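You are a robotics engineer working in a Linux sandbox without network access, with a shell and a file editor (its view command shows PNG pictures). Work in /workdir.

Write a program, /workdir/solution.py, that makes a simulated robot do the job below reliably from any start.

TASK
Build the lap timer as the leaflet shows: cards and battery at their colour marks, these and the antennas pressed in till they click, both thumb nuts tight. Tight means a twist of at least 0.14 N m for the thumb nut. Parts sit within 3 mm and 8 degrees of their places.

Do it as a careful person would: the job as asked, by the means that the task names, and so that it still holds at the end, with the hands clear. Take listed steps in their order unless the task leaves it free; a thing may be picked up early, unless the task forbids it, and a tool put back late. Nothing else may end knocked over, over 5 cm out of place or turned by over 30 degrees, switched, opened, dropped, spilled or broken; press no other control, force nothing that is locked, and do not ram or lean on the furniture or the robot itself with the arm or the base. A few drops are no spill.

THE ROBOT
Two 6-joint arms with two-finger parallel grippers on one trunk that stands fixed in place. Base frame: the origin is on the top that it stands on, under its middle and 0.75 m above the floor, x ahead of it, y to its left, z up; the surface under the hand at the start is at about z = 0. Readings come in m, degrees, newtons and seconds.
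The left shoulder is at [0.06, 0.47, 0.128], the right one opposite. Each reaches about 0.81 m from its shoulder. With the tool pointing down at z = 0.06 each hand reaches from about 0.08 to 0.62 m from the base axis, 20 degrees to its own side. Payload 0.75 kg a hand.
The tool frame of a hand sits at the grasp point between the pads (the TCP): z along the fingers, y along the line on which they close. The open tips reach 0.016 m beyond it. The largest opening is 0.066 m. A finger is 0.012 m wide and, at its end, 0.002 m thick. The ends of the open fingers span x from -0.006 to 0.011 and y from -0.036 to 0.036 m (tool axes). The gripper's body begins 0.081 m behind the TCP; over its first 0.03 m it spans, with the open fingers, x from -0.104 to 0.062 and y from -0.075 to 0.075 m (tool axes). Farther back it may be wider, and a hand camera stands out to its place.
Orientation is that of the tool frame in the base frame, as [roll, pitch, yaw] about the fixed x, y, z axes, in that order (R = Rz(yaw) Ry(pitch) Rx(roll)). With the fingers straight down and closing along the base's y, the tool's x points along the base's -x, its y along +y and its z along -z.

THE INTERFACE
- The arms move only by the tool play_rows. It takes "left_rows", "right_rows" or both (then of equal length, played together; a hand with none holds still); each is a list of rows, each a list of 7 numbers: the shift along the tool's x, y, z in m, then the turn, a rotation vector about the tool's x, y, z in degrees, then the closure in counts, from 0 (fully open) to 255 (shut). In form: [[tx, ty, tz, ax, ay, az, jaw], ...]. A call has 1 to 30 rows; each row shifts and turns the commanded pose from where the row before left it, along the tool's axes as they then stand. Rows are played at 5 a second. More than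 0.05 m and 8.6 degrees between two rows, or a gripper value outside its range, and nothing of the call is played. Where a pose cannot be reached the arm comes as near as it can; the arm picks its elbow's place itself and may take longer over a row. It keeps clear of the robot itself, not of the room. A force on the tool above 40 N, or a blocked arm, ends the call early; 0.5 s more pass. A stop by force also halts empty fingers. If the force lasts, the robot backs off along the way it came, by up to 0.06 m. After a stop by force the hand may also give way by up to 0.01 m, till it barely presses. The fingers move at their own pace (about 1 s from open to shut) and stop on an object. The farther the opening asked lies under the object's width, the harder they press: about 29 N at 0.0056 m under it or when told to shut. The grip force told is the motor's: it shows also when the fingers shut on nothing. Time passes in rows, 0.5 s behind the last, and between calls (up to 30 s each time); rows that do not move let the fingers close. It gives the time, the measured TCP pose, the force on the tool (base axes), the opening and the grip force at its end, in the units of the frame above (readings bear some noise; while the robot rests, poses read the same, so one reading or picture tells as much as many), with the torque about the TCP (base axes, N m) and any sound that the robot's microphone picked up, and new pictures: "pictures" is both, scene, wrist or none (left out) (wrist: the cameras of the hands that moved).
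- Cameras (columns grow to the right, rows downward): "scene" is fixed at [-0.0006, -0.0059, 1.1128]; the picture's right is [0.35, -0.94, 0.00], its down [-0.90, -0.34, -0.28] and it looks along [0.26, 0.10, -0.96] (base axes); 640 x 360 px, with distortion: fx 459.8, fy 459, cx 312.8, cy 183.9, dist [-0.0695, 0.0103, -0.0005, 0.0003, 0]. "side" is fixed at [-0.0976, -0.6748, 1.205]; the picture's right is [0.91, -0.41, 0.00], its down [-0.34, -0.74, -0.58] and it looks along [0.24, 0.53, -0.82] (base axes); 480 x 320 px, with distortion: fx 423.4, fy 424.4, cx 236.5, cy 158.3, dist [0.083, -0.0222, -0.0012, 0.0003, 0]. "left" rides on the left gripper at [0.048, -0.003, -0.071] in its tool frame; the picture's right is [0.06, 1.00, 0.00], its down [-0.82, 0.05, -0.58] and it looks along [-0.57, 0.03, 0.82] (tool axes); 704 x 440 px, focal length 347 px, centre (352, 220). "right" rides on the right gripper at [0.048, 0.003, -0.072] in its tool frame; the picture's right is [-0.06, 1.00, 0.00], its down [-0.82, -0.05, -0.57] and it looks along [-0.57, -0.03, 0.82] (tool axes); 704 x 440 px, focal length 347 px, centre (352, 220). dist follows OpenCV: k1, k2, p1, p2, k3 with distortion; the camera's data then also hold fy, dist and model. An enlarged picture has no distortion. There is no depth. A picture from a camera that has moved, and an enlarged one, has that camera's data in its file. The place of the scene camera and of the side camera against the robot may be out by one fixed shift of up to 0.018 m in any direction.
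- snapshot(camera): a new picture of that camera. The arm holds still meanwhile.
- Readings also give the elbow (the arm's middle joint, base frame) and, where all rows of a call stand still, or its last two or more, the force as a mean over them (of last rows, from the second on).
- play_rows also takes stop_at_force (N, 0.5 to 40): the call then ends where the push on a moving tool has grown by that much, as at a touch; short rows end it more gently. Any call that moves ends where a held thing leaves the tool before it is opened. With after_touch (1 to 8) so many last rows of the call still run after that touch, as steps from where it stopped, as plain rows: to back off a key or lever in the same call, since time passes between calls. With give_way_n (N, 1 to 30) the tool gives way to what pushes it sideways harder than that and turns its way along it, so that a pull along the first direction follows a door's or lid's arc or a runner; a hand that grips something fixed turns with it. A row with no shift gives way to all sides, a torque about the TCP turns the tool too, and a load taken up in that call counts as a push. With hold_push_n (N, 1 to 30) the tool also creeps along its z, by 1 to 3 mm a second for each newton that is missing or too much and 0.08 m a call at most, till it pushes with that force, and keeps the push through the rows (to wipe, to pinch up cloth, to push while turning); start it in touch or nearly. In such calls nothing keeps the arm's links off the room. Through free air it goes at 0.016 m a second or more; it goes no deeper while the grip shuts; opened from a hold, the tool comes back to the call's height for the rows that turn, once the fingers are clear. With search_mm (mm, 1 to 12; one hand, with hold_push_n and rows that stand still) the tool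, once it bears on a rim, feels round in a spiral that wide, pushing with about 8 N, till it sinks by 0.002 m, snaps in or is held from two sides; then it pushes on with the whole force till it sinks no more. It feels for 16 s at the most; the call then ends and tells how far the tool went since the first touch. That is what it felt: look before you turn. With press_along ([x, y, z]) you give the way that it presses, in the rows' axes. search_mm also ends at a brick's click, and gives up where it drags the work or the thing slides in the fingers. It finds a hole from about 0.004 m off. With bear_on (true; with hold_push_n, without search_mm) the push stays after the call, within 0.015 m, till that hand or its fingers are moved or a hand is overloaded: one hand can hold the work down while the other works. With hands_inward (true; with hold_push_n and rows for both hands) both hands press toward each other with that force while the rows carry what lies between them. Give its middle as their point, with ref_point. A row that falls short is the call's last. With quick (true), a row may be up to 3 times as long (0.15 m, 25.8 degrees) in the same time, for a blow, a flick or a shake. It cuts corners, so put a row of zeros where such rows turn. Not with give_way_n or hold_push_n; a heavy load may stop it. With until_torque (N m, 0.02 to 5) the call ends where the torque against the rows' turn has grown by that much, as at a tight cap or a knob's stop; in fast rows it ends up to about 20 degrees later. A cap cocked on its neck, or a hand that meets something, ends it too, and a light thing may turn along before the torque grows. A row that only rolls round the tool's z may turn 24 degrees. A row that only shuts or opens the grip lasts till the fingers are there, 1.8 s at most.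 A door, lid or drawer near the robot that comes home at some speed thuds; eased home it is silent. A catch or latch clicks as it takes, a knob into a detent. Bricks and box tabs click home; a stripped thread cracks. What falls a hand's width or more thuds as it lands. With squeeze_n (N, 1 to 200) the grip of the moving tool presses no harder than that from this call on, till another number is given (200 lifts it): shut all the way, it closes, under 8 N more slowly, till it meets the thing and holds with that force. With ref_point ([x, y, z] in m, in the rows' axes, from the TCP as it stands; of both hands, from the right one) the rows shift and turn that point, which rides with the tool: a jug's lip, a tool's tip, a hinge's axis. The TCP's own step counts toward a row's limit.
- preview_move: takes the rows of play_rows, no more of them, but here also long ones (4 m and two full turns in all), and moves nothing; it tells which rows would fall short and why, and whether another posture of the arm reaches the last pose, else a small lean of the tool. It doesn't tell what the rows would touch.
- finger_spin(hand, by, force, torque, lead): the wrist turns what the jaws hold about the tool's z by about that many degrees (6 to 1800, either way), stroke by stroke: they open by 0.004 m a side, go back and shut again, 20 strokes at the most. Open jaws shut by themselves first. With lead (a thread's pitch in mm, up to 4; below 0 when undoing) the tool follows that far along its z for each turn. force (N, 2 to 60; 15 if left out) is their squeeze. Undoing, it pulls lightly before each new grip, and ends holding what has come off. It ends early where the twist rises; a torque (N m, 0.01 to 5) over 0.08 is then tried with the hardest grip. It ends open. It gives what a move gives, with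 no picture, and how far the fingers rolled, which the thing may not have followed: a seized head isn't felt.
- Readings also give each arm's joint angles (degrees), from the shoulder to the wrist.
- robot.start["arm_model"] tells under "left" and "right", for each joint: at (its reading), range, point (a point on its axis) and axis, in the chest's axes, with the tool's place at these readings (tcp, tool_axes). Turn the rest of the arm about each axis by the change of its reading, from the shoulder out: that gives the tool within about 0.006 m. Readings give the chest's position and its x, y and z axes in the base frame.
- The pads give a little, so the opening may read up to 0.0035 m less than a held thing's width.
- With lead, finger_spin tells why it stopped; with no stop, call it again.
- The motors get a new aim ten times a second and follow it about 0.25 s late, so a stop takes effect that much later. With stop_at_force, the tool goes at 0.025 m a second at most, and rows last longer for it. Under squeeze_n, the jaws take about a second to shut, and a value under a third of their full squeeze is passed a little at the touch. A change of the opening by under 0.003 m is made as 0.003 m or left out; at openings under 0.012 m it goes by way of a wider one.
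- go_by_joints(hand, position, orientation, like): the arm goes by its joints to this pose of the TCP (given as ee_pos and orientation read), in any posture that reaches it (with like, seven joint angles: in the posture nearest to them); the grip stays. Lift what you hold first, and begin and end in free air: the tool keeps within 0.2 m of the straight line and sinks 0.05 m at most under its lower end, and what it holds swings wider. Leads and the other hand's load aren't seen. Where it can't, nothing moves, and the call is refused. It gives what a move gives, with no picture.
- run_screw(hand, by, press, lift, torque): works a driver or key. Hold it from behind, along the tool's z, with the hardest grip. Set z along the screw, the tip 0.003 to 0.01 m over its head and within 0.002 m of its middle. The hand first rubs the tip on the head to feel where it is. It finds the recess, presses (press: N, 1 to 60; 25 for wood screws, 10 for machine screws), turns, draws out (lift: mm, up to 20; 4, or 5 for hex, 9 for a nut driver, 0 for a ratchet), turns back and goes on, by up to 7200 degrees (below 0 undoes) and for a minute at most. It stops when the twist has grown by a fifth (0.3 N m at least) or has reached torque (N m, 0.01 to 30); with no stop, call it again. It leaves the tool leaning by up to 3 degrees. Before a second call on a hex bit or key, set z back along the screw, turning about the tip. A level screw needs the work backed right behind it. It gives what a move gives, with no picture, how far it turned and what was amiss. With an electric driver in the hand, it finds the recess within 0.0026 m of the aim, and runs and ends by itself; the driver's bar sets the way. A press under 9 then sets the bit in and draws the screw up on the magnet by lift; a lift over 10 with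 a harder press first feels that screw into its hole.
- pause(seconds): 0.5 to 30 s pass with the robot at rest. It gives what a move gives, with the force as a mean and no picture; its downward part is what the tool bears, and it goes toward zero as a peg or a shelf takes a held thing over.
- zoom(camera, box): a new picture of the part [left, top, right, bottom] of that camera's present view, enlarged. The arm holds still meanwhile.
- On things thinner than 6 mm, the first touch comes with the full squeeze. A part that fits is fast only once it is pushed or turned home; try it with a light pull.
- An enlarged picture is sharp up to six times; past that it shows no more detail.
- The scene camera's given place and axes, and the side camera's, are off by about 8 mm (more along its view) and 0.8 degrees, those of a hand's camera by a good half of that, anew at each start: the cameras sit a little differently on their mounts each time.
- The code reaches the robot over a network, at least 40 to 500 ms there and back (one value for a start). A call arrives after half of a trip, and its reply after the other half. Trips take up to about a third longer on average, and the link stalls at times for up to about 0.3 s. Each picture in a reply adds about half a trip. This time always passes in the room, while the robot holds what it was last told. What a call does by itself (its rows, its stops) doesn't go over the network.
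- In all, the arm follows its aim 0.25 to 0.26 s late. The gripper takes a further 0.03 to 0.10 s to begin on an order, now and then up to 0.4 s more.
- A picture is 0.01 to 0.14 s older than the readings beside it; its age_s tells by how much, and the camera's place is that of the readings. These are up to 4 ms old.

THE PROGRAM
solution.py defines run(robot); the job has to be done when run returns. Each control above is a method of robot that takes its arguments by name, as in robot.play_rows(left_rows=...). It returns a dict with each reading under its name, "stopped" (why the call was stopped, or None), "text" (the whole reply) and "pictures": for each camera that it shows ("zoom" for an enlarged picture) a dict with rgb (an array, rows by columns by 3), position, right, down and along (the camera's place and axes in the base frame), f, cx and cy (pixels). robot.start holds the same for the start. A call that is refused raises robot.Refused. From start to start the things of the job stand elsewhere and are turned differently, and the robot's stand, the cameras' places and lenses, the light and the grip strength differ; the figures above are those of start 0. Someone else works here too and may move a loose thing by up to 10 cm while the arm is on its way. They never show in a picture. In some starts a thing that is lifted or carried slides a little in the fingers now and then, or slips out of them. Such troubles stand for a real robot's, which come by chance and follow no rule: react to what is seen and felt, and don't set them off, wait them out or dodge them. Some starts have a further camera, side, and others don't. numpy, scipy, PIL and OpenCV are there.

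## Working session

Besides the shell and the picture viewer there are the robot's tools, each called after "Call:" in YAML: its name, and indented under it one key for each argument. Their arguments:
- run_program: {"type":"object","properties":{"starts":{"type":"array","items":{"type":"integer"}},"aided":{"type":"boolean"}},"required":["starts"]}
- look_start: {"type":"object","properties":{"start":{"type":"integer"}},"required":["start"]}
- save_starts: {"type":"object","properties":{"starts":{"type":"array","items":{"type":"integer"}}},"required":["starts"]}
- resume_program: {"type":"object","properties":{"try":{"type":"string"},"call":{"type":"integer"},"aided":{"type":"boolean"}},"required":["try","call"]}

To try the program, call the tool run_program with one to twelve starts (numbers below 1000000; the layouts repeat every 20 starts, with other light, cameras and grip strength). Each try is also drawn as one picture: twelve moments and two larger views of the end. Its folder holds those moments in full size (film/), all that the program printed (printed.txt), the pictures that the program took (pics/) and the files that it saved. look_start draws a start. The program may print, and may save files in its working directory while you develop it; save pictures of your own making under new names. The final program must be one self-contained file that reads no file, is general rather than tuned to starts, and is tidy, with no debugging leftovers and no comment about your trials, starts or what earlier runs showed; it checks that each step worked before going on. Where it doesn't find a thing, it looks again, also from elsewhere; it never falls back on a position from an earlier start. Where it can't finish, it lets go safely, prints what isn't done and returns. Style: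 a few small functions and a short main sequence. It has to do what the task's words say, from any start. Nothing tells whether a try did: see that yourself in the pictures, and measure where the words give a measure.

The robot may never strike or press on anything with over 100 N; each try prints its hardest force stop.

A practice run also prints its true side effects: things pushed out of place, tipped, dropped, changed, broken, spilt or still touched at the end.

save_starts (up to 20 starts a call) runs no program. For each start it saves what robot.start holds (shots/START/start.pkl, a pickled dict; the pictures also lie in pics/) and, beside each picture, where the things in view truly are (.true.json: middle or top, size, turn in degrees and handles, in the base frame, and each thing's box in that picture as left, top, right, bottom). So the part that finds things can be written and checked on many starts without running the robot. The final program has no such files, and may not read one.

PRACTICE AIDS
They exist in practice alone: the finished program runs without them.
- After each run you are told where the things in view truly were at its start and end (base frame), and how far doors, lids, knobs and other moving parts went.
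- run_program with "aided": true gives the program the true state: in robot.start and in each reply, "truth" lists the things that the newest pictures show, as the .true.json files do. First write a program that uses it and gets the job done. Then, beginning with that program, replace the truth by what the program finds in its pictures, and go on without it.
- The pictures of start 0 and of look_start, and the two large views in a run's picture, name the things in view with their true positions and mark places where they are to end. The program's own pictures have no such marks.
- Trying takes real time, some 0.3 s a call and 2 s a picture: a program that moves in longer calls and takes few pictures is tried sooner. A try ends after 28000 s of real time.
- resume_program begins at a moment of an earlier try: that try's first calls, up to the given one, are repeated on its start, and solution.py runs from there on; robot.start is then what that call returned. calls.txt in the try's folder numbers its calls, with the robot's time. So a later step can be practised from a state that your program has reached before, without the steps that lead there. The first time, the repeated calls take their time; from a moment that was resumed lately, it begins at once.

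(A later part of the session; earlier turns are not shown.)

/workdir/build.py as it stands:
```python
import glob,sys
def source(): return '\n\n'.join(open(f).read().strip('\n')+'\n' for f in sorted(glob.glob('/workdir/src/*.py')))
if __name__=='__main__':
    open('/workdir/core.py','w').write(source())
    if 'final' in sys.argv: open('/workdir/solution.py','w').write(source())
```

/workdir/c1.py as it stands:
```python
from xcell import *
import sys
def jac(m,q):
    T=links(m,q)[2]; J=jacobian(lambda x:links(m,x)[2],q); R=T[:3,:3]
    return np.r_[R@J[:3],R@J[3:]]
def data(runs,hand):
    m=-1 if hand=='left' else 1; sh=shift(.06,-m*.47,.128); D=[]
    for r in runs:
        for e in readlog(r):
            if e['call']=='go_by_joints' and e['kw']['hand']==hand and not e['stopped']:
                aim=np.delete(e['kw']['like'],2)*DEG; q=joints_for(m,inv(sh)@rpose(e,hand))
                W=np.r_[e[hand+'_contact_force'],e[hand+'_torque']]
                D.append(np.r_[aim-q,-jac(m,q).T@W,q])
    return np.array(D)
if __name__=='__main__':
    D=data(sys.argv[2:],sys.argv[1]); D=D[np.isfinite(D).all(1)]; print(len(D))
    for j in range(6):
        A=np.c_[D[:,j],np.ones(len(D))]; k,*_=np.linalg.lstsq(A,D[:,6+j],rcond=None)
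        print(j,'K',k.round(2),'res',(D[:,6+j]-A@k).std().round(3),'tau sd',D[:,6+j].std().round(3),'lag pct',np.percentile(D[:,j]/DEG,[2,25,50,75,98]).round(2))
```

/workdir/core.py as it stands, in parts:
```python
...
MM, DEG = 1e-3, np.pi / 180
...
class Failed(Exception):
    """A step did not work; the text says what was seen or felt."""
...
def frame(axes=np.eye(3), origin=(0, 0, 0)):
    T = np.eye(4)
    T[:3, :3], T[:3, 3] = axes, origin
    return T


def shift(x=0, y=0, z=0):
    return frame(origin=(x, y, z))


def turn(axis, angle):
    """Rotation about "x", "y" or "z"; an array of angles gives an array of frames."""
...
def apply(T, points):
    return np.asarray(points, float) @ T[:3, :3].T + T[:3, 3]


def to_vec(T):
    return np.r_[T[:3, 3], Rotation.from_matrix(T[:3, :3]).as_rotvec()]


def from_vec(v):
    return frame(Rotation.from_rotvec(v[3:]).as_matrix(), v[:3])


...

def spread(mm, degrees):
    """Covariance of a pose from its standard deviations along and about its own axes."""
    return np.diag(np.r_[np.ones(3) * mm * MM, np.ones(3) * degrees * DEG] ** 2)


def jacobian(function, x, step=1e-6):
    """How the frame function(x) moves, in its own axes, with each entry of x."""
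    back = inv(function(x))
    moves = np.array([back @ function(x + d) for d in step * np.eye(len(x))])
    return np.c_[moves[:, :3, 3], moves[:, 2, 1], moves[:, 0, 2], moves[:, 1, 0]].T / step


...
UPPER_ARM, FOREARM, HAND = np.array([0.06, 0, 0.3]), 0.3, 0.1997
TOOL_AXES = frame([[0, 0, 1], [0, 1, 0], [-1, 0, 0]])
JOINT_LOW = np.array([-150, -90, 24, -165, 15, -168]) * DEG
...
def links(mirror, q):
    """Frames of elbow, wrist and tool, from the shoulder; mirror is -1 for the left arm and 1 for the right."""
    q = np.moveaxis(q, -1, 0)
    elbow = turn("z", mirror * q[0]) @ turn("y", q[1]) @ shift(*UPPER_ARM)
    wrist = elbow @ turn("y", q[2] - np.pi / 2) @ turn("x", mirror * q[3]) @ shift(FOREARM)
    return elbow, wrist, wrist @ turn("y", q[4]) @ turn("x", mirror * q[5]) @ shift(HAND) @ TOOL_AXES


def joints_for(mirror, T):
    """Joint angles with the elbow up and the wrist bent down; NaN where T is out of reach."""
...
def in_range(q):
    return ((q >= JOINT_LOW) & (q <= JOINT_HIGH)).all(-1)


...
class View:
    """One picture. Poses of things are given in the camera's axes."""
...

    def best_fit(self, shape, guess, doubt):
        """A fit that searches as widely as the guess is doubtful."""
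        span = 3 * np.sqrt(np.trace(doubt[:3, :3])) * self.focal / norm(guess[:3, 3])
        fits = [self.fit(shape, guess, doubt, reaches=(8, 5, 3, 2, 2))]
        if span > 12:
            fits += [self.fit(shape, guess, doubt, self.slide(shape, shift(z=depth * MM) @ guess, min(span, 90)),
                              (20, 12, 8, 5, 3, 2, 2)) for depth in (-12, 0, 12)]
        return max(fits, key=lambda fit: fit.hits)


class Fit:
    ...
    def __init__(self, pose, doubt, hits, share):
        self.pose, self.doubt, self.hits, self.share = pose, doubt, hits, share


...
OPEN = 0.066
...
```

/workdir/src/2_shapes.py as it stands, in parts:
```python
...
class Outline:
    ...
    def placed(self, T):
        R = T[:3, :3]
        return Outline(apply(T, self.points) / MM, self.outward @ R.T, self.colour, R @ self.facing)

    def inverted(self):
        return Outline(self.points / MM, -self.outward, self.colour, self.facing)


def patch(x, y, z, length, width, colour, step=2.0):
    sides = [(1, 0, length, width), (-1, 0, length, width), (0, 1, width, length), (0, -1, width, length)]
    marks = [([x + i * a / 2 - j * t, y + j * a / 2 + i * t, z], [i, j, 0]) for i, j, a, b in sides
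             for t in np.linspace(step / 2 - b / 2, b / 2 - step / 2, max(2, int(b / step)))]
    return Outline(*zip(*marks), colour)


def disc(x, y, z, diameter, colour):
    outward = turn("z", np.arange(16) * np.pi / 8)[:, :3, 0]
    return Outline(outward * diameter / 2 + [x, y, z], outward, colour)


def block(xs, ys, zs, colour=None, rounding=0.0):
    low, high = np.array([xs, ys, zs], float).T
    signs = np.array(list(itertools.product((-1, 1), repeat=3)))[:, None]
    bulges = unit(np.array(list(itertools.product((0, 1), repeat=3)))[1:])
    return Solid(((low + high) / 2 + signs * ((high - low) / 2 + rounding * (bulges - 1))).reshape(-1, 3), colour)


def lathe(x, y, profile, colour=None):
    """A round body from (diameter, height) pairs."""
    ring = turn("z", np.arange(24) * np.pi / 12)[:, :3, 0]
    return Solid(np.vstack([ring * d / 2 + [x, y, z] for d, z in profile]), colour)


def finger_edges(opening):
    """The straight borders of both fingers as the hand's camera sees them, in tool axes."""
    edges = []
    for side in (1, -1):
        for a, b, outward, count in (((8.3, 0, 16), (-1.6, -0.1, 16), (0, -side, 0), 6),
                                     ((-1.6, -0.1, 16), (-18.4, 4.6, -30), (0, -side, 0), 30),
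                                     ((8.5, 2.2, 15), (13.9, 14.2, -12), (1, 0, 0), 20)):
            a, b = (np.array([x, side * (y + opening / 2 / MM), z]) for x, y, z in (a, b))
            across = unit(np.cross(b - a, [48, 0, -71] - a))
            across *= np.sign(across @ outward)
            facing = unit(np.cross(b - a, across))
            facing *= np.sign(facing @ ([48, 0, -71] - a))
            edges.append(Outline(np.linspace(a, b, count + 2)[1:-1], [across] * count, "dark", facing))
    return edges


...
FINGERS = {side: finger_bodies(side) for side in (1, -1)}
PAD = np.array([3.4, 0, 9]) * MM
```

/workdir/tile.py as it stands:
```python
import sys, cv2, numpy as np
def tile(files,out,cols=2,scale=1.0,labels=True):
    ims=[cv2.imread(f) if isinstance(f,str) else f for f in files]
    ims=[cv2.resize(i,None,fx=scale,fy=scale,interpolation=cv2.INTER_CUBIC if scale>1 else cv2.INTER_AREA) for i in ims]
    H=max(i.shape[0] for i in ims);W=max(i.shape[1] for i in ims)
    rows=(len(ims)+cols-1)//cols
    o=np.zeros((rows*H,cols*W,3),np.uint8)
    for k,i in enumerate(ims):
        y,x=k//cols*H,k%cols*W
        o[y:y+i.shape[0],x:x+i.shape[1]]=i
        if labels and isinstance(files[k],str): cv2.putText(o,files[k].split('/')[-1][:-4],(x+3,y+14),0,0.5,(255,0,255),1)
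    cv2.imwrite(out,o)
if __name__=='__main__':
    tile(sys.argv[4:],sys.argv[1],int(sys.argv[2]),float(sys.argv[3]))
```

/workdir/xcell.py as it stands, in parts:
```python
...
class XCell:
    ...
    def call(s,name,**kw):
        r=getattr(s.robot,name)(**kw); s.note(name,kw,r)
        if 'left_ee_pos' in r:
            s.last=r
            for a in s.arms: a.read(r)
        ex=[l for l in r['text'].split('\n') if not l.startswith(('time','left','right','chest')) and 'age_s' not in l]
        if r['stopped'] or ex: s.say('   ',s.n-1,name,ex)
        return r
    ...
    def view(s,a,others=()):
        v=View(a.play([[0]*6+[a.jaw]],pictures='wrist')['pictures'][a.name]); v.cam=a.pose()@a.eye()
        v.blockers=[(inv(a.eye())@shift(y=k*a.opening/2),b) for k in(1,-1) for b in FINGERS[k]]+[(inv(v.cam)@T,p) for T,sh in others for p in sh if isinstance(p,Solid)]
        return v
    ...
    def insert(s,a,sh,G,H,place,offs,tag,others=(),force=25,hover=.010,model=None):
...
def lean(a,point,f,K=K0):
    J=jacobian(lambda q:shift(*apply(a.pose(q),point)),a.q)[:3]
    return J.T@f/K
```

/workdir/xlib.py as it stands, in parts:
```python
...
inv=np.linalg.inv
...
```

```bash
cd /workdir
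python3 tile.py v/a.png 3 0.85 $(for i in 1 2 3 4 5 6 7 8 9 10 11 12; do echo shots/$i/pics/000_scene.png; done); cat > c4.py <<'EOF'
from c1 import *
sh={'L':shift(.06,.47,.128),'R':shift(.06,-.47,.128)}
for k in range(20):
    th={}
    for f in glob.glob(f'shots/{k}/pics/*.true.json'):
        for t in json.load(open(f))['things']: th[(t['name'],tuple(t['centre']))]=t
    th=list(th.values()); g=lambda n:[t for t in th if t['name']==n]
    b=g('timer base')[0]; B=shift(*b['centre'][:2])@turn('z',b['yaw']*DEG); l=g('leaflet')[0]; L=shift(*l['centre'][:2])@turn('z',l['yaw']*DEG)
    d=lambda p,s:int(1000*norm(np.array(p[:2])-sh[s][:2,3]))
    cor=apply(inv(L)@B,[[x,y,0] for x in(-.128,.128) for y in(-.056,.056)])
    st=[apply(B,[x*MM,-.018,0]) for x in STUDS]
    print(k,'base',b['centre'][:2],b['yaw'],'gap',int(1000*(abs(cor[:,1]).min()-.096)),'leaf',l['centre'][:2],l['yaw'],'studs',[(d(p,'L'),d(p,'R')) for p in st],'cardsL',[d(apply(B,[x*MM,-.018,0]),'L') for x in(-80,28,72)],'antR',[d(apply(B,[x*MM,.038,0]),'R') for x in(-81,81)],'cov',d(apply(B,[0,-.018,0]),'L'),[d(t['centre'],'L') for t in g('timer cover')],'nuts',[d(t['centre'],'R') for t in g('thumb nut')],'bat',[(d(t['centre'],'L'),d(t['centre'],'R')) for t in g('timer battery')])
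EOF
python3 c4.py
```

```text
0 base [0.346, 0.02] -90.0 gap 68 leaf [0.577, 0.006] -86.0 studs [(431, 658), (622, 463)] cardsL [456, 548, 586] antR [656, 521] cov 523 [407] nuts [441, 191] bat [(369, 615)]
1 base [0.346, -0.08] -90.0 gap 109 leaf [0.61, 0.002] -87.0 studs [(513, 569), (714, 386)] cardsL [541, 637, 677] antR [571, 447] cov 611 [403] nuts [365, 276] bat [(544, 448)]
2 base [0.287, -0.029] -36.0 gap 67 leaf [0.587, -0.068] -94.0 studs [(465, 508), (655, 473)] cardsL [490, 581, 620] antR [550, 528] cov 557 [447] nuts [292, 279] bat [(352, 640)]
3 base [0.227, 0.052] -23.0 gap 85 leaf [0.547, 0.031] -96.0 studs [(394, 552), (545, 531)] cardsL [412, 482, 515] antR [598, 584] cov 463 [340] nuts [406, 344] bat [(283, 701)]
4 base [0.312, -0.144] 177.0 gap 43 leaf [0.579, -0.159] -93.0 studs [(703, 497), (606, 377)] cardsL [686, 635, 619] antR [435, 337] cov 647 [581] nuts [264, 205] bat [(495, 546)]
5 base [0.256, -0.035] 178.0 gap 47 leaf [0.528, -0.055] -93.0 studs [(579, 544), (490, 464)] cardsL [562, 514, 500] antR [480, 415] cov 525 [337] nuts [358, 281] bat [(339, 601)]
6 base [0.29, -0.059] -175.0 gap 42 leaf [0.553, -0.005] -85.0 studs [(605, 555), (533, 435)] cardsL [590, 551, 540] antR [493, 396] cov 559 [405] nuts [362, 289] bat [(433, 591)]
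7 base [0.237, -0.027] -16.0 gap 56 leaf [0.519, -0.123] -95.0 studs [(487, 461), (612, 483)] cardsL [501, 558, 586] antR [513, 528] cov 542 [499] nuts [217] bat [(339, 653)]
8 base [0.222, 0.026] 21.0 gap 98 leaf [0.556, 0.074] -90.0 studs [(504, 443), (501, 586)] cardsL [498, 490, 494] antR [507, 603] cov 490 [366] nuts [375, 339] bat [(333, 691)]
9 base [0.296, -0.13] -90.0 gap 70 leaf [0.533, -0.189] -100.0 studs [(534, 501), (744, 315)] cardsL [563, 664, 706] antR [502, 377] cov 638 [276] nuts [330, 132] bat [(496, 469)]
10 base [0.212, -0.084] -161.0 gap 44 leaf [0.488, -0.171] -93.0 studs [(560, 506), (574, 368)] cardsL [556, 559, 565] antR [446, 335] cov 556 [435] nuts [299, 153] bat [(503, 584)]
11 base [0.329, -0.044] 7.0 gap 54 leaf [0.617, -0.027] -93.0 studs [(568, 425), (644, 569)] cardsL [574, 607, 625] antR [489, 585] cov 597 [404] nuts [378, 353] bat [(457, 585)]
12 base [0.206, -0.163] -176.0 gap 91 leaf [0.51, -0.041] -80.0 studs [(659, 420), (623, 318)] cardsL [649, 627, 624] antR [357, 272] cov 631 [289] nuts [234, 125] bat [(443, 511)]
13 base [0.201, 0.006] 179.0 gap 80 leaf [0.499, -0.135] -94.0 studs [(514, 553), (445, 496)] cardsL [499, 459, 450] antR [489, 443] cov 467 [484] nuts [212, 269] bat [(364, 671)]
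14 base [0.145, -0.15] 92.0 gap 179 leaf [0.478, -0.093] -89.0 studs [(739, 234), (517, 443)] cardsL [707, 600, 556] antR [242, 402] cov 627 [393] nuts [299, 377] bat [(465, 567)]
15 base [0.304, -0.068] -10.0 gap 79 leaf [0.614, -0.004] -86.0 studs [(551, 424), (673, 506)] cardsL [565, 621, 648] antR [484, 538] cov 605 [428] nuts [321, 199] bat [(484, 613)]
16 base [0.286, -0.036] 155.0 gap 45 leaf [0.565, -0.146] -91.0 studs [(633, 524), (461, 514)] cardsL [606, 521, 489] antR [462, 454] cov 542 [469] nuts [243, 169] bat [(380, 561)]
17 base [0.3, 0.05] -23.0 gap 58 leaf [0.592, 0.105] -88.0 studs [(413, 562), (586, 569)] cardsL [435, 516, 552] antR [613, 618] cov 494 [330] nuts [351, 309] bat [(272, 715)]Traceback (most recent call last):
  File "/workdir/c4.py", line 8, in <module>
    b=g('timer base')[0]; B=shift(*b['centre'][:2])@turn('z',b['yaw']*DEG); l=g('leaflet')[0]; L=shift(*l['centre'][:2])@turn('z',l['yaw']*DEG)
                                                                              ~~~~~~~~~~~~^^^
IndexError: list index out of range
```

View /workdir/v/a.png

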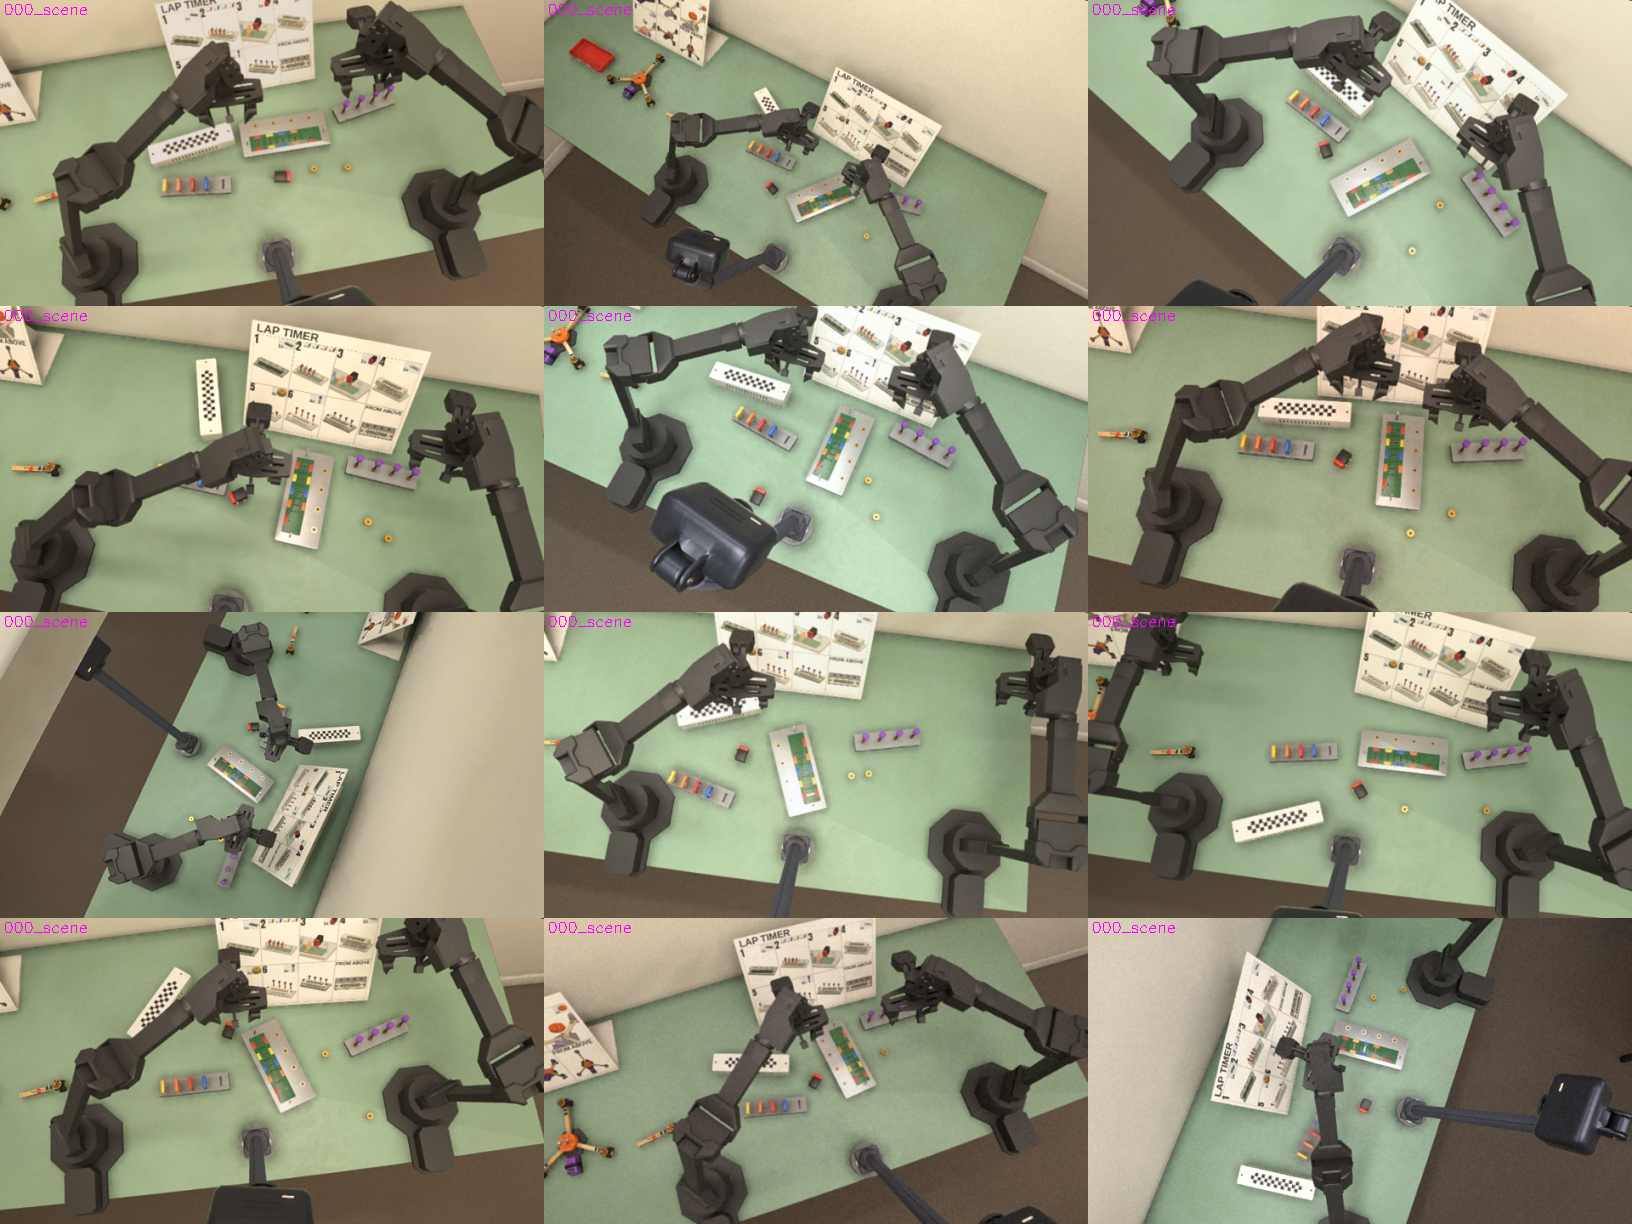

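```bash
cd /workdir
python3 - <<'EOF'
import glob,json,cv2,pickle,numpy as np
for f in glob.glob('/workdir/runs/*/pics/*zoom.png')[:6]: print(f,cv2.imread(f).shape,{k:v for k,v in json.load(open(f[:-3]+'json')).items() if k in('f','cx','cy','box')})
for k in range(20):
    s=pickle.load(open(f'/workdir/shots/{k}/start.pkl','rb')); p=s['pictures']['scene']
    print(k,np.round(p['position'],2),np.round(p['along'],2),round(p['f']),p['rgb'].shape[:2],'side' in s['pictures'],np.round(s['left_ee_pos'],2),np.round(s['right_ee_pos'],2))
print({k:v for k,v in p.items() if k!='rgb'}); print([ (j['range']) for j in s['arm_model']['left']['joints']] if 'joints' in s['arm_model']['left'] else s['arm_model']['left'])
EOF
grep -h zoom runs/00[2-6]*/calls.txt | head -5
```

```text
/workdir/runs/002_start18/pics/011_zoom.png (358, 640, 3) {'f': 2629.8, 'cx': 16.3, 'cy': 245.3}
/workdir/runs/002_start18/pics/008_zoom.png (358, 640, 3) {'f': 2099.7, 'cx': -112.2, 'cy': 794.5}
/workdir/runs/002_start18/pics/012_zoom.png (358, 640, 3) {'f': 1700.1, 'cx': 500.2, 'cy': 146.6}
/workdir/runs/002_start18/pics/007_zoom.png (358, 640, 3) {'f': 2279.0, 'cx': 308.9, 'cy': 831.8}
/workdir/runs/002_start18/pics/009_zoom.png (358, 640, 3) {'f': 2306.8, 'cx': 308.8, 'cy': 556.5}
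/workdir/runs/002_start18/pics/014_zoom.png (358, 640, 3) {'f': 4004.0, 'cx': -276.0, 'cy': -496.4}
0 [-0.   -0.01  1.11] [ 0.26  0.1  -0.96] 460 (360, 640) True [0.32 0.15 0.27] [ 0.32 -0.15  0.21]
1 [-0.09  0.03  0.96] [ 0.36 -0.07 -0.93] 412 (360, 640) True [0.28 0.06 0.26] [ 0.28 -0.22  0.32]
2 [-0.13 -0.22  1.4 ] [ 0.33  0.21 -0.92] 460 (360, 640) True [0.34 0.11 0.21] [ 0.32 -0.16  0.21]
3 [ 0.02 -0.03  1.03] [ 0.21  0.17 -0.96] 460 (360, 640) True [0.29 0.2  0.29] [ 0.33 -0.11  0.25]
4 [ 0.01 -0.08  1.  ] [ 0.34  0.06 -0.94] 460 (360, 640) True [ 0.29 -0.01  0.21] [ 0.34 -0.38  0.26]
5 [-0.14 -0.11  1.04] [ 0.31  0.13 -0.94] 450 (360, 640) True [0.33 0.14 0.21] [ 0.3  -0.18  0.29]
6 [-0.1  -0.02  0.94] [ 0.36  0.07 -0.93] 460 (360, 640) True [0.35 0.06 0.21] [ 0.32 -0.15  0.21]
7 [ 0.42 -0.23  1.46] [-0.07  0.17 -0.98] 443 (360, 640) True [0.34 0.09 0.21] [ 0.34 -0.24  0.26]
8 [ 0.01 -0.05  1.12] [ 0.2   0.02 -0.98] 460 (360, 640) True [0.32 0.15 0.27] [ 0.4  -0.47  0.26]
9 [-0.04 -0.04  1.09] [ 0.24  0.03 -0.97] 460 (360, 640) True [0.39 0.47 0.2 ] [ 0.28 -0.31  0.34]
10 [-0.07 -0.02  1.07] [ 0.24 -0.03 -0.97] 460 (360, 640) True [0.29 0.01 0.21] [ 0.33 -0.37  0.31]
11 [0.03 0.16 1.01] [ 0.25 -0.08 -0.96] 386 (360, 640) True [0.34 0.1  0.25] [ 0.31 -0.18  0.27]
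12 [0.16 0.11 1.12] [ 0.05 -0.15 -0.99] 406 (360, 640) True [ 0.29 -0.01  0.21] [ 0.36 -0.44  0.32]
13 [ 0.18 -0.18  1.1 ] [ 0.02  0.21 -0.98] 414 (360, 640) True [0.37 0.19 0.21] [ 0.39 -0.47  0.2 ]
14 [-0.15 -0.01  1.06] [ 0.31  0.03 -0.95] 460 (360, 640) True [0.39 0.47 0.2 ] [ 0.3  -0.29  0.32]
15 [ 0.08 -0.13  1.03] [ 0.17  0.18 -0.97] 407 (360, 640) True [0.35 0.06 0.21] [ 0.31 -0.17  0.26]
16 [-0.09 -0.02  1.09] [ 0.35  0.03 -0.94] 460 (360, 640) True [0.34 0.09 0.21] [ 0.39 -0.24  0.21]
17 [-0.09  0.06  1.01] [ 0.35  0.03 -0.94] 454 (360, 640) True [0.37 0.2  0.21] [ 0.33 -0.12  0.21]
18 [-0.06  0.08  1.14] [ 0.26 -0.   -0.97] 454 (360, 640) True [0.4  0.47 0.2 ] [ 0.39 -0.47  0.2 ]
19 [ 0.09 -0.02  1.05] [ 0.14 -0.01 -0.99] 374 (360, 640) True [0.35 0.04 0.21] [ 0.31 -0.28  0.31]
{'position': array([ 0.087 , -0.0204,  1.0493]), 'right': array([-0.0728, -0.9973,  0.    ]), 'down': array([-0.988 ,  0.0721, -0.1363]), 'along': array([ 0.1359, -0.0099, -0.9907]), 'f': 374.2, 'cx': 312.8, 'cy': 183.9, 'fy': 373.6, 'dist': array([-0.0695,  0.0103, -0.0005,  0.0003,  0.    ]), 'model': 'radial', 'age_s': 0.101}
{'at': [55.89, 38.57, 0.01, 35.02, 0.05, 107.78, 55.39], 'range': [[-175.0, 175.0], [-104.0, 70.0], [0.0, 0.0], [2.0, 178.0], [-175.0, 175.0], [-105.0, 126.0], [-175.0, 175.0]], 'point': [[0.06, 0.47, -0.048], [0.06, 0.47, 0.0], [0.06, 0.47, 0.0], [0.191, 0.2766, 0.1974], [0.2986, 0.1177, 0.2539], [0.3524, 0.0383, 0.2822], [0.3509, 0.0403, 0.1775]], 'axis': [[0.0, 0.0, -1.0], [0.8279, 0.5608, 0.0], [0.0, 0.0, 0.0], [0.8279, 0.5608, 0.0], [-0.538, 0.7942, -0.2825], [0.8281, 0.5606, -0.0009], [0.0141, -0.0193, 0.9997]], 'slides': [False, False, False, False, False, False, False], 'tcp': [0.3497, 0.0422, 0.0825], 'tool_axes': [[-0.9999, 0.0081, 0.0135], [0.0083, 0.9998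, 0.0192], [-0.0133, 0.0193, -0.9997]]}
6 5.3 s zoom
7 5.5 s zoom
8 5.7 s zoom
9 6.0 s zoom
10 6.2 s zoom
```

```bash
cd /workdir && mkdir -p old && cp -r src old/src_v1 && cp core.py old/core_v1.py && mv a?.py b?.py c?.py mont.py xfit.py cal004.pkl res00*.pkl old/ && cat > src/4_parts.py <<'EOF'
# ---------------------------------------------------------------- the parts (origin: middle of the face they sit on)

CARD_SLOTS = {"red": -80, "yellow": -44, "blue": -8, "orange": 28}
SOCKETS, STUDS = (-81, -27, 27, 81), (-112, 112)
PLATE_TOP, BOARD_TOP, HOLDER_TOP, COVER_HEIGHT, STUD_TOP = 16.0, 17.7, 14.0, 39.0, 62.5

BASE = [block((-128, 128), (-56, 56), (0, PLATE_TOP - 0.5)), patch(0, -18, 17.1, 208, 48, "green", 4),
        patch(72, -38, 17.5, 26, 7.6, "red"),
        *(patch(x, y, 17.5, 20, 8.4, colour) for colour, x in CARD_SLOTS.items() for y in (-36.8, 0.8)),
        *(disc(x, 38, 16.3, size, colour) for x in SOCKETS for size, colour in ((14.4, "brass"), (5.8, "dark"))),
        *(lathe(x, -18, [(4.3, PLATE_TOP), (4.3, STUD_TOP)]) for x in STUDS)]

BATTERY = [block((-11, 11), (-12.4, 22), (0.1, 29.9), "dark", 1.7), block((-11, 11), (-22, -12.4), (0, 30), "red", 1.7),
           *(lathe(0, y, [(size, 0), (size, -6), (size - 1.5, -7)], "brass") for y, size in ((-9.5, 4.1), (9.5, 2.6)))]

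COVER = [block((-122, 122), (-29, 29), (0, COVER_HEIGHT), "any", 0.5),
         *(patch(11 * i, 11 * j, 39.1, 11, 11, "dark", 3.5) for i in range(-7, 8) for j in (-1, 0, 1) if (i + j) % 2),
         *(disc(x, 0, 39.1, 6.1, "any") for x in STUDS)]

NUT = [lathe(0, 0, [(18.8, 0), (20, 0.6), (20, 12.4), (18.8, 13)], "brass"), disc(0, 0, 13.1, 6.2, "any")]

ANTENNA = [lathe(0, 0, [(16, 49.3), (18, 50.3), (18, 63.3), (13, 66)], "purple"),
           lathe(0, 0, [(5.8, 10.7), (5.8, 49.3)], "dark"), lathe(0, 0, [(11.5, 0), (11.5, 10.7)], "brass"),
           lathe(0, 0, [(4, -8), (4, 0)])]


def card_shape(colour):
    shields = [patch(-side * 11, 0, 4.55, 14, 22, colour).inverted().placed(turn("y", side * np.pi / 2))
               for side in (1, -1)]
    return [block((-4.05, 4.05), (-16.9, 16.9), (0, 30), colour, 0.9), block((-4.5, 4.5), (-11, 11), (4, 18)),
            block((-1.5, 1.5), (-11, 11), (-7, 0)), *shields]


class Grip:
    """A way to hold a part: the tool's pose in the part's axes, the width between the pads and how poor it is."""

    def __init__(self, tool, width, cost=0.0):
        self.tool, self.width, self.cost = tool, width, cost
        self.opening = min(width + 16 * MM, OPEN)


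def grips(point, headings, angles, width, cost=0.0, shallow=0):
    """Grips with the pads at a point; at heading 0 they close along y, and the angle turns the hand about that line."""
    return [Grip(shift(*np.multiply(point, MM)) @ turn("z", heading * DEG) @ turn("y", (180 + angle) * DEG)
                 @ shift(*-PAD) @ shift(z=-shallow * MM), width * MM, cost) for heading in headings for angle in angles]


class Part:
    """A part and its seat on the base. It meets the base at the height rim and is lowered from hover above that."""

    def __init__(self, name, shape, seat, grips, spins, rests, rim, hover=12, clicks=True):
        self.name, self.shape, self.grips, self.rests, self.clicks = name, shape, grips, rests, clicks
        self.seat, self.rim, self.hover = shift(*np.multiply(seat, MM)), rim * MM, hover * MM
        self.spins = turn("z", np.arange(spins) * 2 * np.pi / spins)
        self.low, self.high = extent(shape)
        self.pose, self.placed = None, False


def resting(height, axis="y", angle=0):
    return shift(z=height * MM) @ turn(axis, angle * DEG)


ENDS, FACES = (0, 180), (90, -90)
NEAR_UPRIGHT, ASLANT = (0, 15, -15, 30, -30, 45, -45), (60, -60, 90, -90)


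def card(colour):
    ways = (grips((0, 0, 20), ENDS, NEAR_UPRIGHT, 33.8) + grips((0, 0, 20), FACES, NEAR_UPRIGHT + ASLANT, 9, 0.2)
            + grips((0, 0, 15), ENDS, (45, -45) + ASLANT, 33.8, 1, 4))
    return Part(colour + " card", card_shape(colour), (CARD_SLOTS[colour], -18, BOARD_TOP), ways, 2,
                [resting(HOLDER_TOP), resting(4.5, "y", 90)], 7)


def battery():
    ways = (grips((0, 0, 21), ENDS, NEAR_UPRIGHT, 44, 0.2) + grips((0, 0, 21), FACES, NEAR_UPRIGHT, 22)
            + grips((0, 0, 13), ENDS, ASLANT + (135, -135, 180), 44, 0.5) + grips((0, 0, 13), FACES, ASLANT, 22, 0.5))
    rests = [resting(HOLDER_TOP), resting(30, "y", 180),
             *(resting(height, axis, angle) for height, axis in ((11, "y"), (22, "x")) for angle in (90, -90))]
    return Part("battery", BATTERY, (72, -18, BOARD_TOP), ways, 1, rests, 7)


def cover():
    ways = [grip for x in (0, 10, -10) for grip in grips((x, 0, 28), ENDS, (0, 15, -15, -30, -45), 58, abs(x) / 20)]
    return Part("cover", COVER, (0, -18, PLATE_TOP), ways, 2, [resting(0)], 10.5, 38, False)


def nut(number):
    return Part(f"thumb nut {number + 1}", NUT, (STUDS[number], -18, PLATE_TOP + COVER_HEIGHT),
                grips((0, 0, 9.5), [0], NEAR_UPRIGHT, 20), 12, [resting(0), resting(10, "y", 90)], 7.5, clicks=False)


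def antenna(number):
    ways = grips((0, 0, 56.5), [0], NEAR_UPRIGHT + ASLANT, 18) + grips((0, 0, 5.3), [0], (90, -90), 11.5, 1, 2)
    return Part(f"antenna {number + 1}", ANTENNA, (SOCKETS[number], 38, PLATE_TOP), ways, 12,
                [resting(HOLDER_TOP), resting(5.75, "y", 86.3)], 8)
EOF
python3 - <<'EOF'
s=open('/workdir/src/2_shapes.py').read()
s=s.replace('''def finger_edges(opening):''','''def extent(shape):
    corners = np.vstack([piece.corners if isinstance(piece, Solid) else piece.points for piece in shape])
    return corners.min(0), corners.max(0)


def finger_edges(opening):''')
s=s.replace('PAD = np.array([3.4, 0, 9]) * MM','PAD, OPEN = np.array([3.4, 0, 9]) * MM, 66 * MM')
open('/workdir/src/2_shapes.py','w').write(s)
EOF
cat > src/5_robot.py <<'EOF'
# ---------------------------------------------------------------- what is known of the robot and the work

class Belief:
    """Kalman filter for the errors of arms and cameras, the base's place and the place of the part in work."""

    ARM = np.r_[[2 * DEG] * 6, [2 * MM] * 3, [0.25 * DEG] * 3, [0.5 * MM] * 3, [8 * MM] * 3, [DEG] * 3]
    SLICES = {"left": slice(0, 21), "right": slice(21, 42), "scene": slice(42, 48), "base": slice(48, 51),
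              "part": slice(51, 57)}
    PAD_PLAY = np.array([1, 0, 1, 0, 1, 0])

    def __init__(self):
        self.state = np.zeros(57)
        self.doubt = np.diag(np.r_[self.ARM, self.ARM, [12 * MM] * 3, [0.7 * DEG] * 3, np.zeros(9)] ** 2)
        self.follow(np.eye(4), spread(1, 1))

    def of(self, name):
        return self.state[self.SLICES[name]]

    def base(self):
        return shift(*self.of("base")[:2]) @ turn("z", self.of("base")[2])

    def held(self):
        """The part's pose in the axes of the hand that carries it, or else in the room."""
        return self.before @ from_vec(self.of("part")) @ self.after

    def part(self):
        return self.carrier.pose() @ self.held() if self.carrier else self.held()

    def loosen(self, name, doubt):
        self.doubt[self.SLICES[name], self.SLICES[name]] += doubt

    def restart(self, name, state, doubt):
        where = self.SLICES[name]
        self.state[where], self.doubt[where], self.doubt[:, where] = state, 0, 0
        self.loosen(name, doubt)

    def follow(self, T, doubt):
        """Takes up a loose part; its errors are reckoned along the room's axes."""
        self.carrier, self.before, self.after = None, shift(*T[:3, 3]), frame(T[:3, :3])
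        self.restart("part", 0, doubt)

    def hand_to(self, arm, grip):
        """The pads have shut on the part: they centre it and leave it free only in their own plane."""
        before, after = shift(*PAD), inv(grip.tool @ shift(*PAD))
        pose, J, _ = self.predict(lambda: inv(arm.pose() @ before) @ self.part() @ inv(after))
        change = np.eye(len(self.state))
        change[self.SLICES["part"]] = J * self.PAD_PLAY[:, None]
        self.state[self.SLICES["part"]], self.doubt = to_vec(pose) * self.PAD_PLAY, change @ self.doubt @ change.T
        self.carrier, self.before, self.after = arm, before, after
        self.loosen("part", spread([0.4, 0.15, 0.4], [0.3, 1, 0.3]))

    def predict(self, function):
        """A pose that depends on the state, its Jacobian and its covariance."""
        kept = self.state

        def at(state):
            self.state = state
            return function()

        J = jacobian(at, kept)
        return at(kept), J, J @ self.doubt @ J.T

    def learn(self, view, shape, function, name=None, jump=None):
        """Fits a shape whose pose before the camera the function predicts, and tells whether it was seen.

        Where the picture speaks for it, the named part of the state may have jumped, with that covariance."""
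        guess, J, doubt = self.predict(function)
        doubt = 1.001 * doubt + view.noise(shape, guess)
        fit = view.best_fit(shape, guess, doubt)
        step = to_vec(inv(guess) @ fit.pose)
        surprised = step @ np.linalg.solve(doubt, step) > 20
        if name and (surprised or fit.share < 0.75):
            wider = doubt + J[:, self.SLICES[name]] @ jump @ J[:, self.SLICES[name]].T
            other = view.best_fit(shape, guess, wider)
            if other.good and other.hits > (0.95 if surprised else 1.25) * fit.hits:
                self.loosen(name, jump)
                fit, doubt = other, wider
        if fit.good:
            gain = self.doubt @ J.T @ inv(doubt)
            self.state = self.state + gain @ to_vec(inv(guess) @ fit.pose)
            self.doubt = self.doubt - gain @ (doubt - fit.doubt) @ gain.T
        return fit.good

    def touch(self, height):
        """The part has been felt to bear at this height; what the cameras got wrong in depth is put right."""
        pose, J, _ = self.predict(self.part)
        row = pose[2, :3] @ J[:3]
        self.state = self.state + self.doubt @ row / (row @ self.doubt @ row + (0.5 * MM) ** 2) * (height - pose[2, 3])


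# ---------------------------------------------------------------- arms

FRICTION = np.array([0.3, 0.57, 0.53, 0.17, 0.2, 0.35]) * DEG
SAG = np.array([0, 2.1, 2.0, 3.0, 2.4, 0]) * DEG
STIFFNESS = np.array([80, 250, 235, 43, 68, 10.0])
PARKED = np.array([0, -42, 113, 0, 109, 0]) * DEG


class Arm:
    """One arm. Poses are true ones; q holds the joints as read, aim the joints as commanded."""

    def __init__(self, cell, name):
        self.cell, self.name, self.mirror = cell, name, -1 if name == "left" else 1
        self.shoulder = shift(0.06, -self.mirror * 0.47, 0.128)
        self.read(cell.robot.start)
        self.mount = inv(self.told_pose(self.q)) @ View(cell.robot.start["pictures"][name]).told_pose
        self.aim, self.jaw = self.q, 0

    def read(self, reply):
        axes = Rotation.from_euler("xyz", reply[self.name + "_orientation"], degrees=True).as_matrix()
        q = joints_for(self.mirror, inv(self.shoulder) @ frame(axes, reply[self.name + "_ee_pos"]))
        rounded = np.delete(reply[self.name + "_joint angles"], 2) * DEG
        self.q = q if abs(q - rounded).max() < DEG else rounded
        self.opening = reply[self.name + "_gripper_width"]

    def told_pose(self, q):
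        return self.shoulder @ links(self.mirror, q)[2]

    def pose(self, q=None):
        error = self.cell.belief.of(self.name)
        tool = links(self.mirror, (self.q if q is None else q) + error[:6])[2]
        return self.shoulder @ from_vec(error[6:12]) @ tool @ shift(*error[12:15])

    def solve(self, T):
        error = self.cell.belief.of(self.name)
        return joints_for(self.mirror, inv(self.shoulder @ from_vec(error[6:12])) @ T @ shift(*-error[12:15])) - error[:6]

    def eye(self):
        """The camera's pose in the tool's axes."""
        return self.mount @ from_vec(self.cell.belief.of(self.name)[15:])

    def camera(self):
        return self.pose() @ self.eye()

    def raised(self, q, height):
        """The joints with the tool higher by that much: straight above, or else with the arm leant back."""
        T = self.pose(q)
        above = self.solve(shift(z=height) @ T)
        leant = q - np.eye(6)[1] * height / norm((T - self.shoulder)[..., :2, 3], axis=-1, keepdims=True)
        return np.where((in_range(above) & (abs(above - q).max(-1) < 1))[..., None], above, leant)

    def drawn_back(self, q, distance):
        return self.solve(self.pose(q) @ shift(z=-distance))

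    def levers(self, q, point=(0, 0, 0)):
        """How fast a point of the tool rises with each joint."""
        heights = (self.pose(q + 1e-5 * np.eye(7, 6)) @ np.r_[point, 1])[:, 2]
        return (heights[:6] - heights[6]) / 1e-5

    def aim_for(self, goal, way):
        """The aim at which joints that come this way, dragged by friction and weight, rest at the goal."""
        return goal + FRICTION * np.clip(way / (0.3 * DEG), -1, 1) + SAG * self.levers(goal)

    def go(self, aim):
        if not np.isfinite(aim).all():
            raise Failed("a pose is out of reach")
        self.aim, T = aim, self.told_pose(aim)
        reply = self.cell.call("go_by_joints", hand=self.name, position=T[:3, 3].tolist(),
                               orientation=Rotation.from_matrix(T[:3, :3]).as_euler("xyz", degrees=True).tolist(),
                               like=np.insert(aim / DEG, 2, 0).tolist())
        if reply["stopped"]:
            raise Failed(reply["stopped"])

    def move(self, goal):
        self.go(self.aim_for(goal, goal - self.q))

    def relax(self):
        self.move(self.q)

    def play(self, rows, **options):
        return self.cell.call("play_rows", **{self.name + "_rows": [[*row, self.jaw] for row in rows]}, **options)

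    def ease_to(self, aim, count=5):
        """Shifts the aim evenly and waits a moment."""
        if not np.isfinite(aim).all():
            raise Failed("a pose is out of reach")
        poses, self.aim = self.told_pose(np.linspace(self.aim, aim, count + 1)), aim
        rows = [(to_vec(inv(a) @ b) / [1, 1, 1, DEG, DEG, DEG]).tolist() for a, b in zip(poses, poses[1:])]
        reply = self.play(rows + [[0] * 6] * 2)
        if reply["stopped"]:
            raise Failed(reply["stopped"])

    def grip(self, opening):
        self.jaw = int(np.clip(255 * (1 - opening / OPEN), 0, 255))
        self.play([[0] * 6])


class Approach:
    """Brings the tool to one spot time after time with each joint from the same side, and learns what is amiss."""

    def __init__(self, arm, away):
        self.arm, self.trim, self.landings = arm, np.zeros(6), 0
        self.idle = abs(away) < 0.35 * DEG
        self.side = np.where(self.idle | (away < 0), -1, 1)
        self.away = np.where(self.idle, 0, self.side * np.maximum(abs(away), 0.8 * DEG))

    def aim(self, T):
        return self.arm.aim_for(self.arm.solve(T), -self.side) + self.trim

    def land(self, T):
        arm, start = self.arm, self.arm.solve(T) + self.away
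        if norm((arm.pose() - arm.pose(start))[:3, 3]) > 6 * MM:
            arm.move(start)
        arm.move(start + self.idle * self.side * DEG)
        arm.go(np.where(self.idle, self.aim(T), arm.aim))
        arm.go(self.aim(T))

    def settle(self, T, tolerance, tries=4):
        """Lands till the tool is within the tolerance, which is looser in height; returns the miss."""
        for _ in range(tries):
            self.land(T)
            self.landings += 1
            self.trim += (self.arm.solve(T) - self.arm.q).clip(-DEG / 2, DEG / 2) / min(self.landings + 0.2, 2)
            miss = norm((self.arm.pose() - T)[:3, 3] * [1, 1, 0.6])
            if miss < tolerance:
                break
        return miss

    def press(self, T, point, force):
        """Loads the soft joints so that a point of the tool pushes straight down and nothing pushes sideways."""
        self.arm.ease_to(self.aim(T) - force * self.arm.levers(self.arm.q, point) / STIFFNESS)
EOF
python3 - <<'EOF'
s=open('/workdir/src/3_vision.py').read()
s=s.replace('''    def best_fit(self, shape, guess, doubt):''','''    def noise(self, shape, T):
        """Covariance of a fit's steady errors: blurred edges make a small thing's distance and turn unsure."""
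        low, high = extent(shape)
        sizes, distance = np.sort(high - low), norm(T[:3, 3])
        blur = 1.5 * distance / self.focal
        ray = np.r_[T[:3, 3] @ T[:3, :3], 0, 0, 0] * blur / sizes[1]
        return spread(0.3 * blur / MM, blur / sizes[2] / DEG) + np.outer(ray, ray)

    def best_fit(self, shape, guess, doubt):''')
s=s.replace('''        self.pose, self.doubt, self.hits, self.share = pose, doubt, hits, share''','''        self.pose, self.doubt, self.hits, self.share = pose, doubt, hits, share
        self.good = hits >= 24 and share > 0.5''')
open('/workdir/src/3_vision.py','w').write(s)
s=open('/workdir/src/1_geometry.py').read()
s=s.replace('np.diag(np.r_[np.ones(3) * mm * MM, np.ones(3) * degrees * DEG] ** 2)','np.diag(np.r_[np.full(3, MM) * mm, np.full(3, DEG) * degrees] ** 2)')
s=s.replace('''def spread(mm, degrees):''','''DOWN = turn("y", np.pi)


def spread(mm, degrees):''') if False else s
s=s.replace('TOOL_AXES = frame([[0, 0, 1], [0, 1, 0], [-1, 0, 0]])','TOOL_AXES, DOWN = frame([[0, 0, 1], [0, 1, 0], [-1, 0, 0]]), turn("y", np.pi)')
open('/workdir/src/1_geometry.py','w').write(s)
EOF
python3 build.py; python3 -c "
from core import *
np.set_printoptions(precision=3,suppress=True)
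print([T[:3,3]+[.06,.47,.128] for T in links(-1,PARKED)], links(-1,PARKED)[2][:3,2])"; cat xlib.py | head -30
```

```text
[array([-0.096,  0.47 ,  0.391]), array([0.188, 0.47 , 0.489]), array([0.188, 0.47 , 0.289])] [-0.  0. -1.]
import numpy as np, pickle, os
from scipy.spatial.transform import Rotation as Rot
np.set_printoptions(precision=4,suppress=True,linewidth=160)
def T_(R=None,p=None):
    T=np.eye(4)
    if R is not None: T[:3,:3]=R
    if p is not None: T[:3,3]=p
    return T
def rot(ax,deg): return Rot.from_euler(ax,deg,degrees=True).as_matrix()
def pose(r,h):
    return T_(rot('xyz',r[h+'_orientation']),r[h+'_ee_pos'])
def rows_to(A,B,jaw,step=0.03,ang=8):
    R0=A[:3,:3];d=B[:3,3]-A[:3,3]
    rv=Rot.from_matrix(R0.T@B[:3,:3]).as_rotvec()
    n=int(max(1,np.ceil(np.linalg.norm(d)/step),np.ceil(np.degrees(np.linalg.norm(rv))/ang)))
    rows=[];R=R0
    for i in range(n):
        rows.append([*(R.T@d/n),*np.degrees(rv/n),jaw]); R=R@Rot.from_rotvec(rv/n).as_matrix()
    return [[float(x) for x in r] for r in rows]
def down(yaw,tilt=0): return rot('z',yaw)@rot('y',-tilt)@rot('xyz',[180,0,180])
class Log:
    def __init__(s,robot):
        s.robot=robot; s.log=[]; s.start=robot.start; s.last=robot.start
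        s.cmd={h:pose(robot.start,h) for h in('left','right')}; s.jaw={'left':0,'right':0}; s.add('start',{},robot.start)
    def add(s,name,kw,r):
        d={k:v for k,v in r.items() if k!='pictures'}
        d['pictures']={c:{k:v for k,v in p.items() if k!='rgb'} for c,p in r.get('pictures',{}).items()}
        d['call']=name; d['kw']=kw; d['n']=len(s.log); d['cmd']={h:T.copy() for h,T in getattr(s,'cmd',{}).items()}
        s.log.append(d); pickle.dump(s.log,open('log.pkl','wb'))
        if 'left_ee_pos' in r: s.last=r
```

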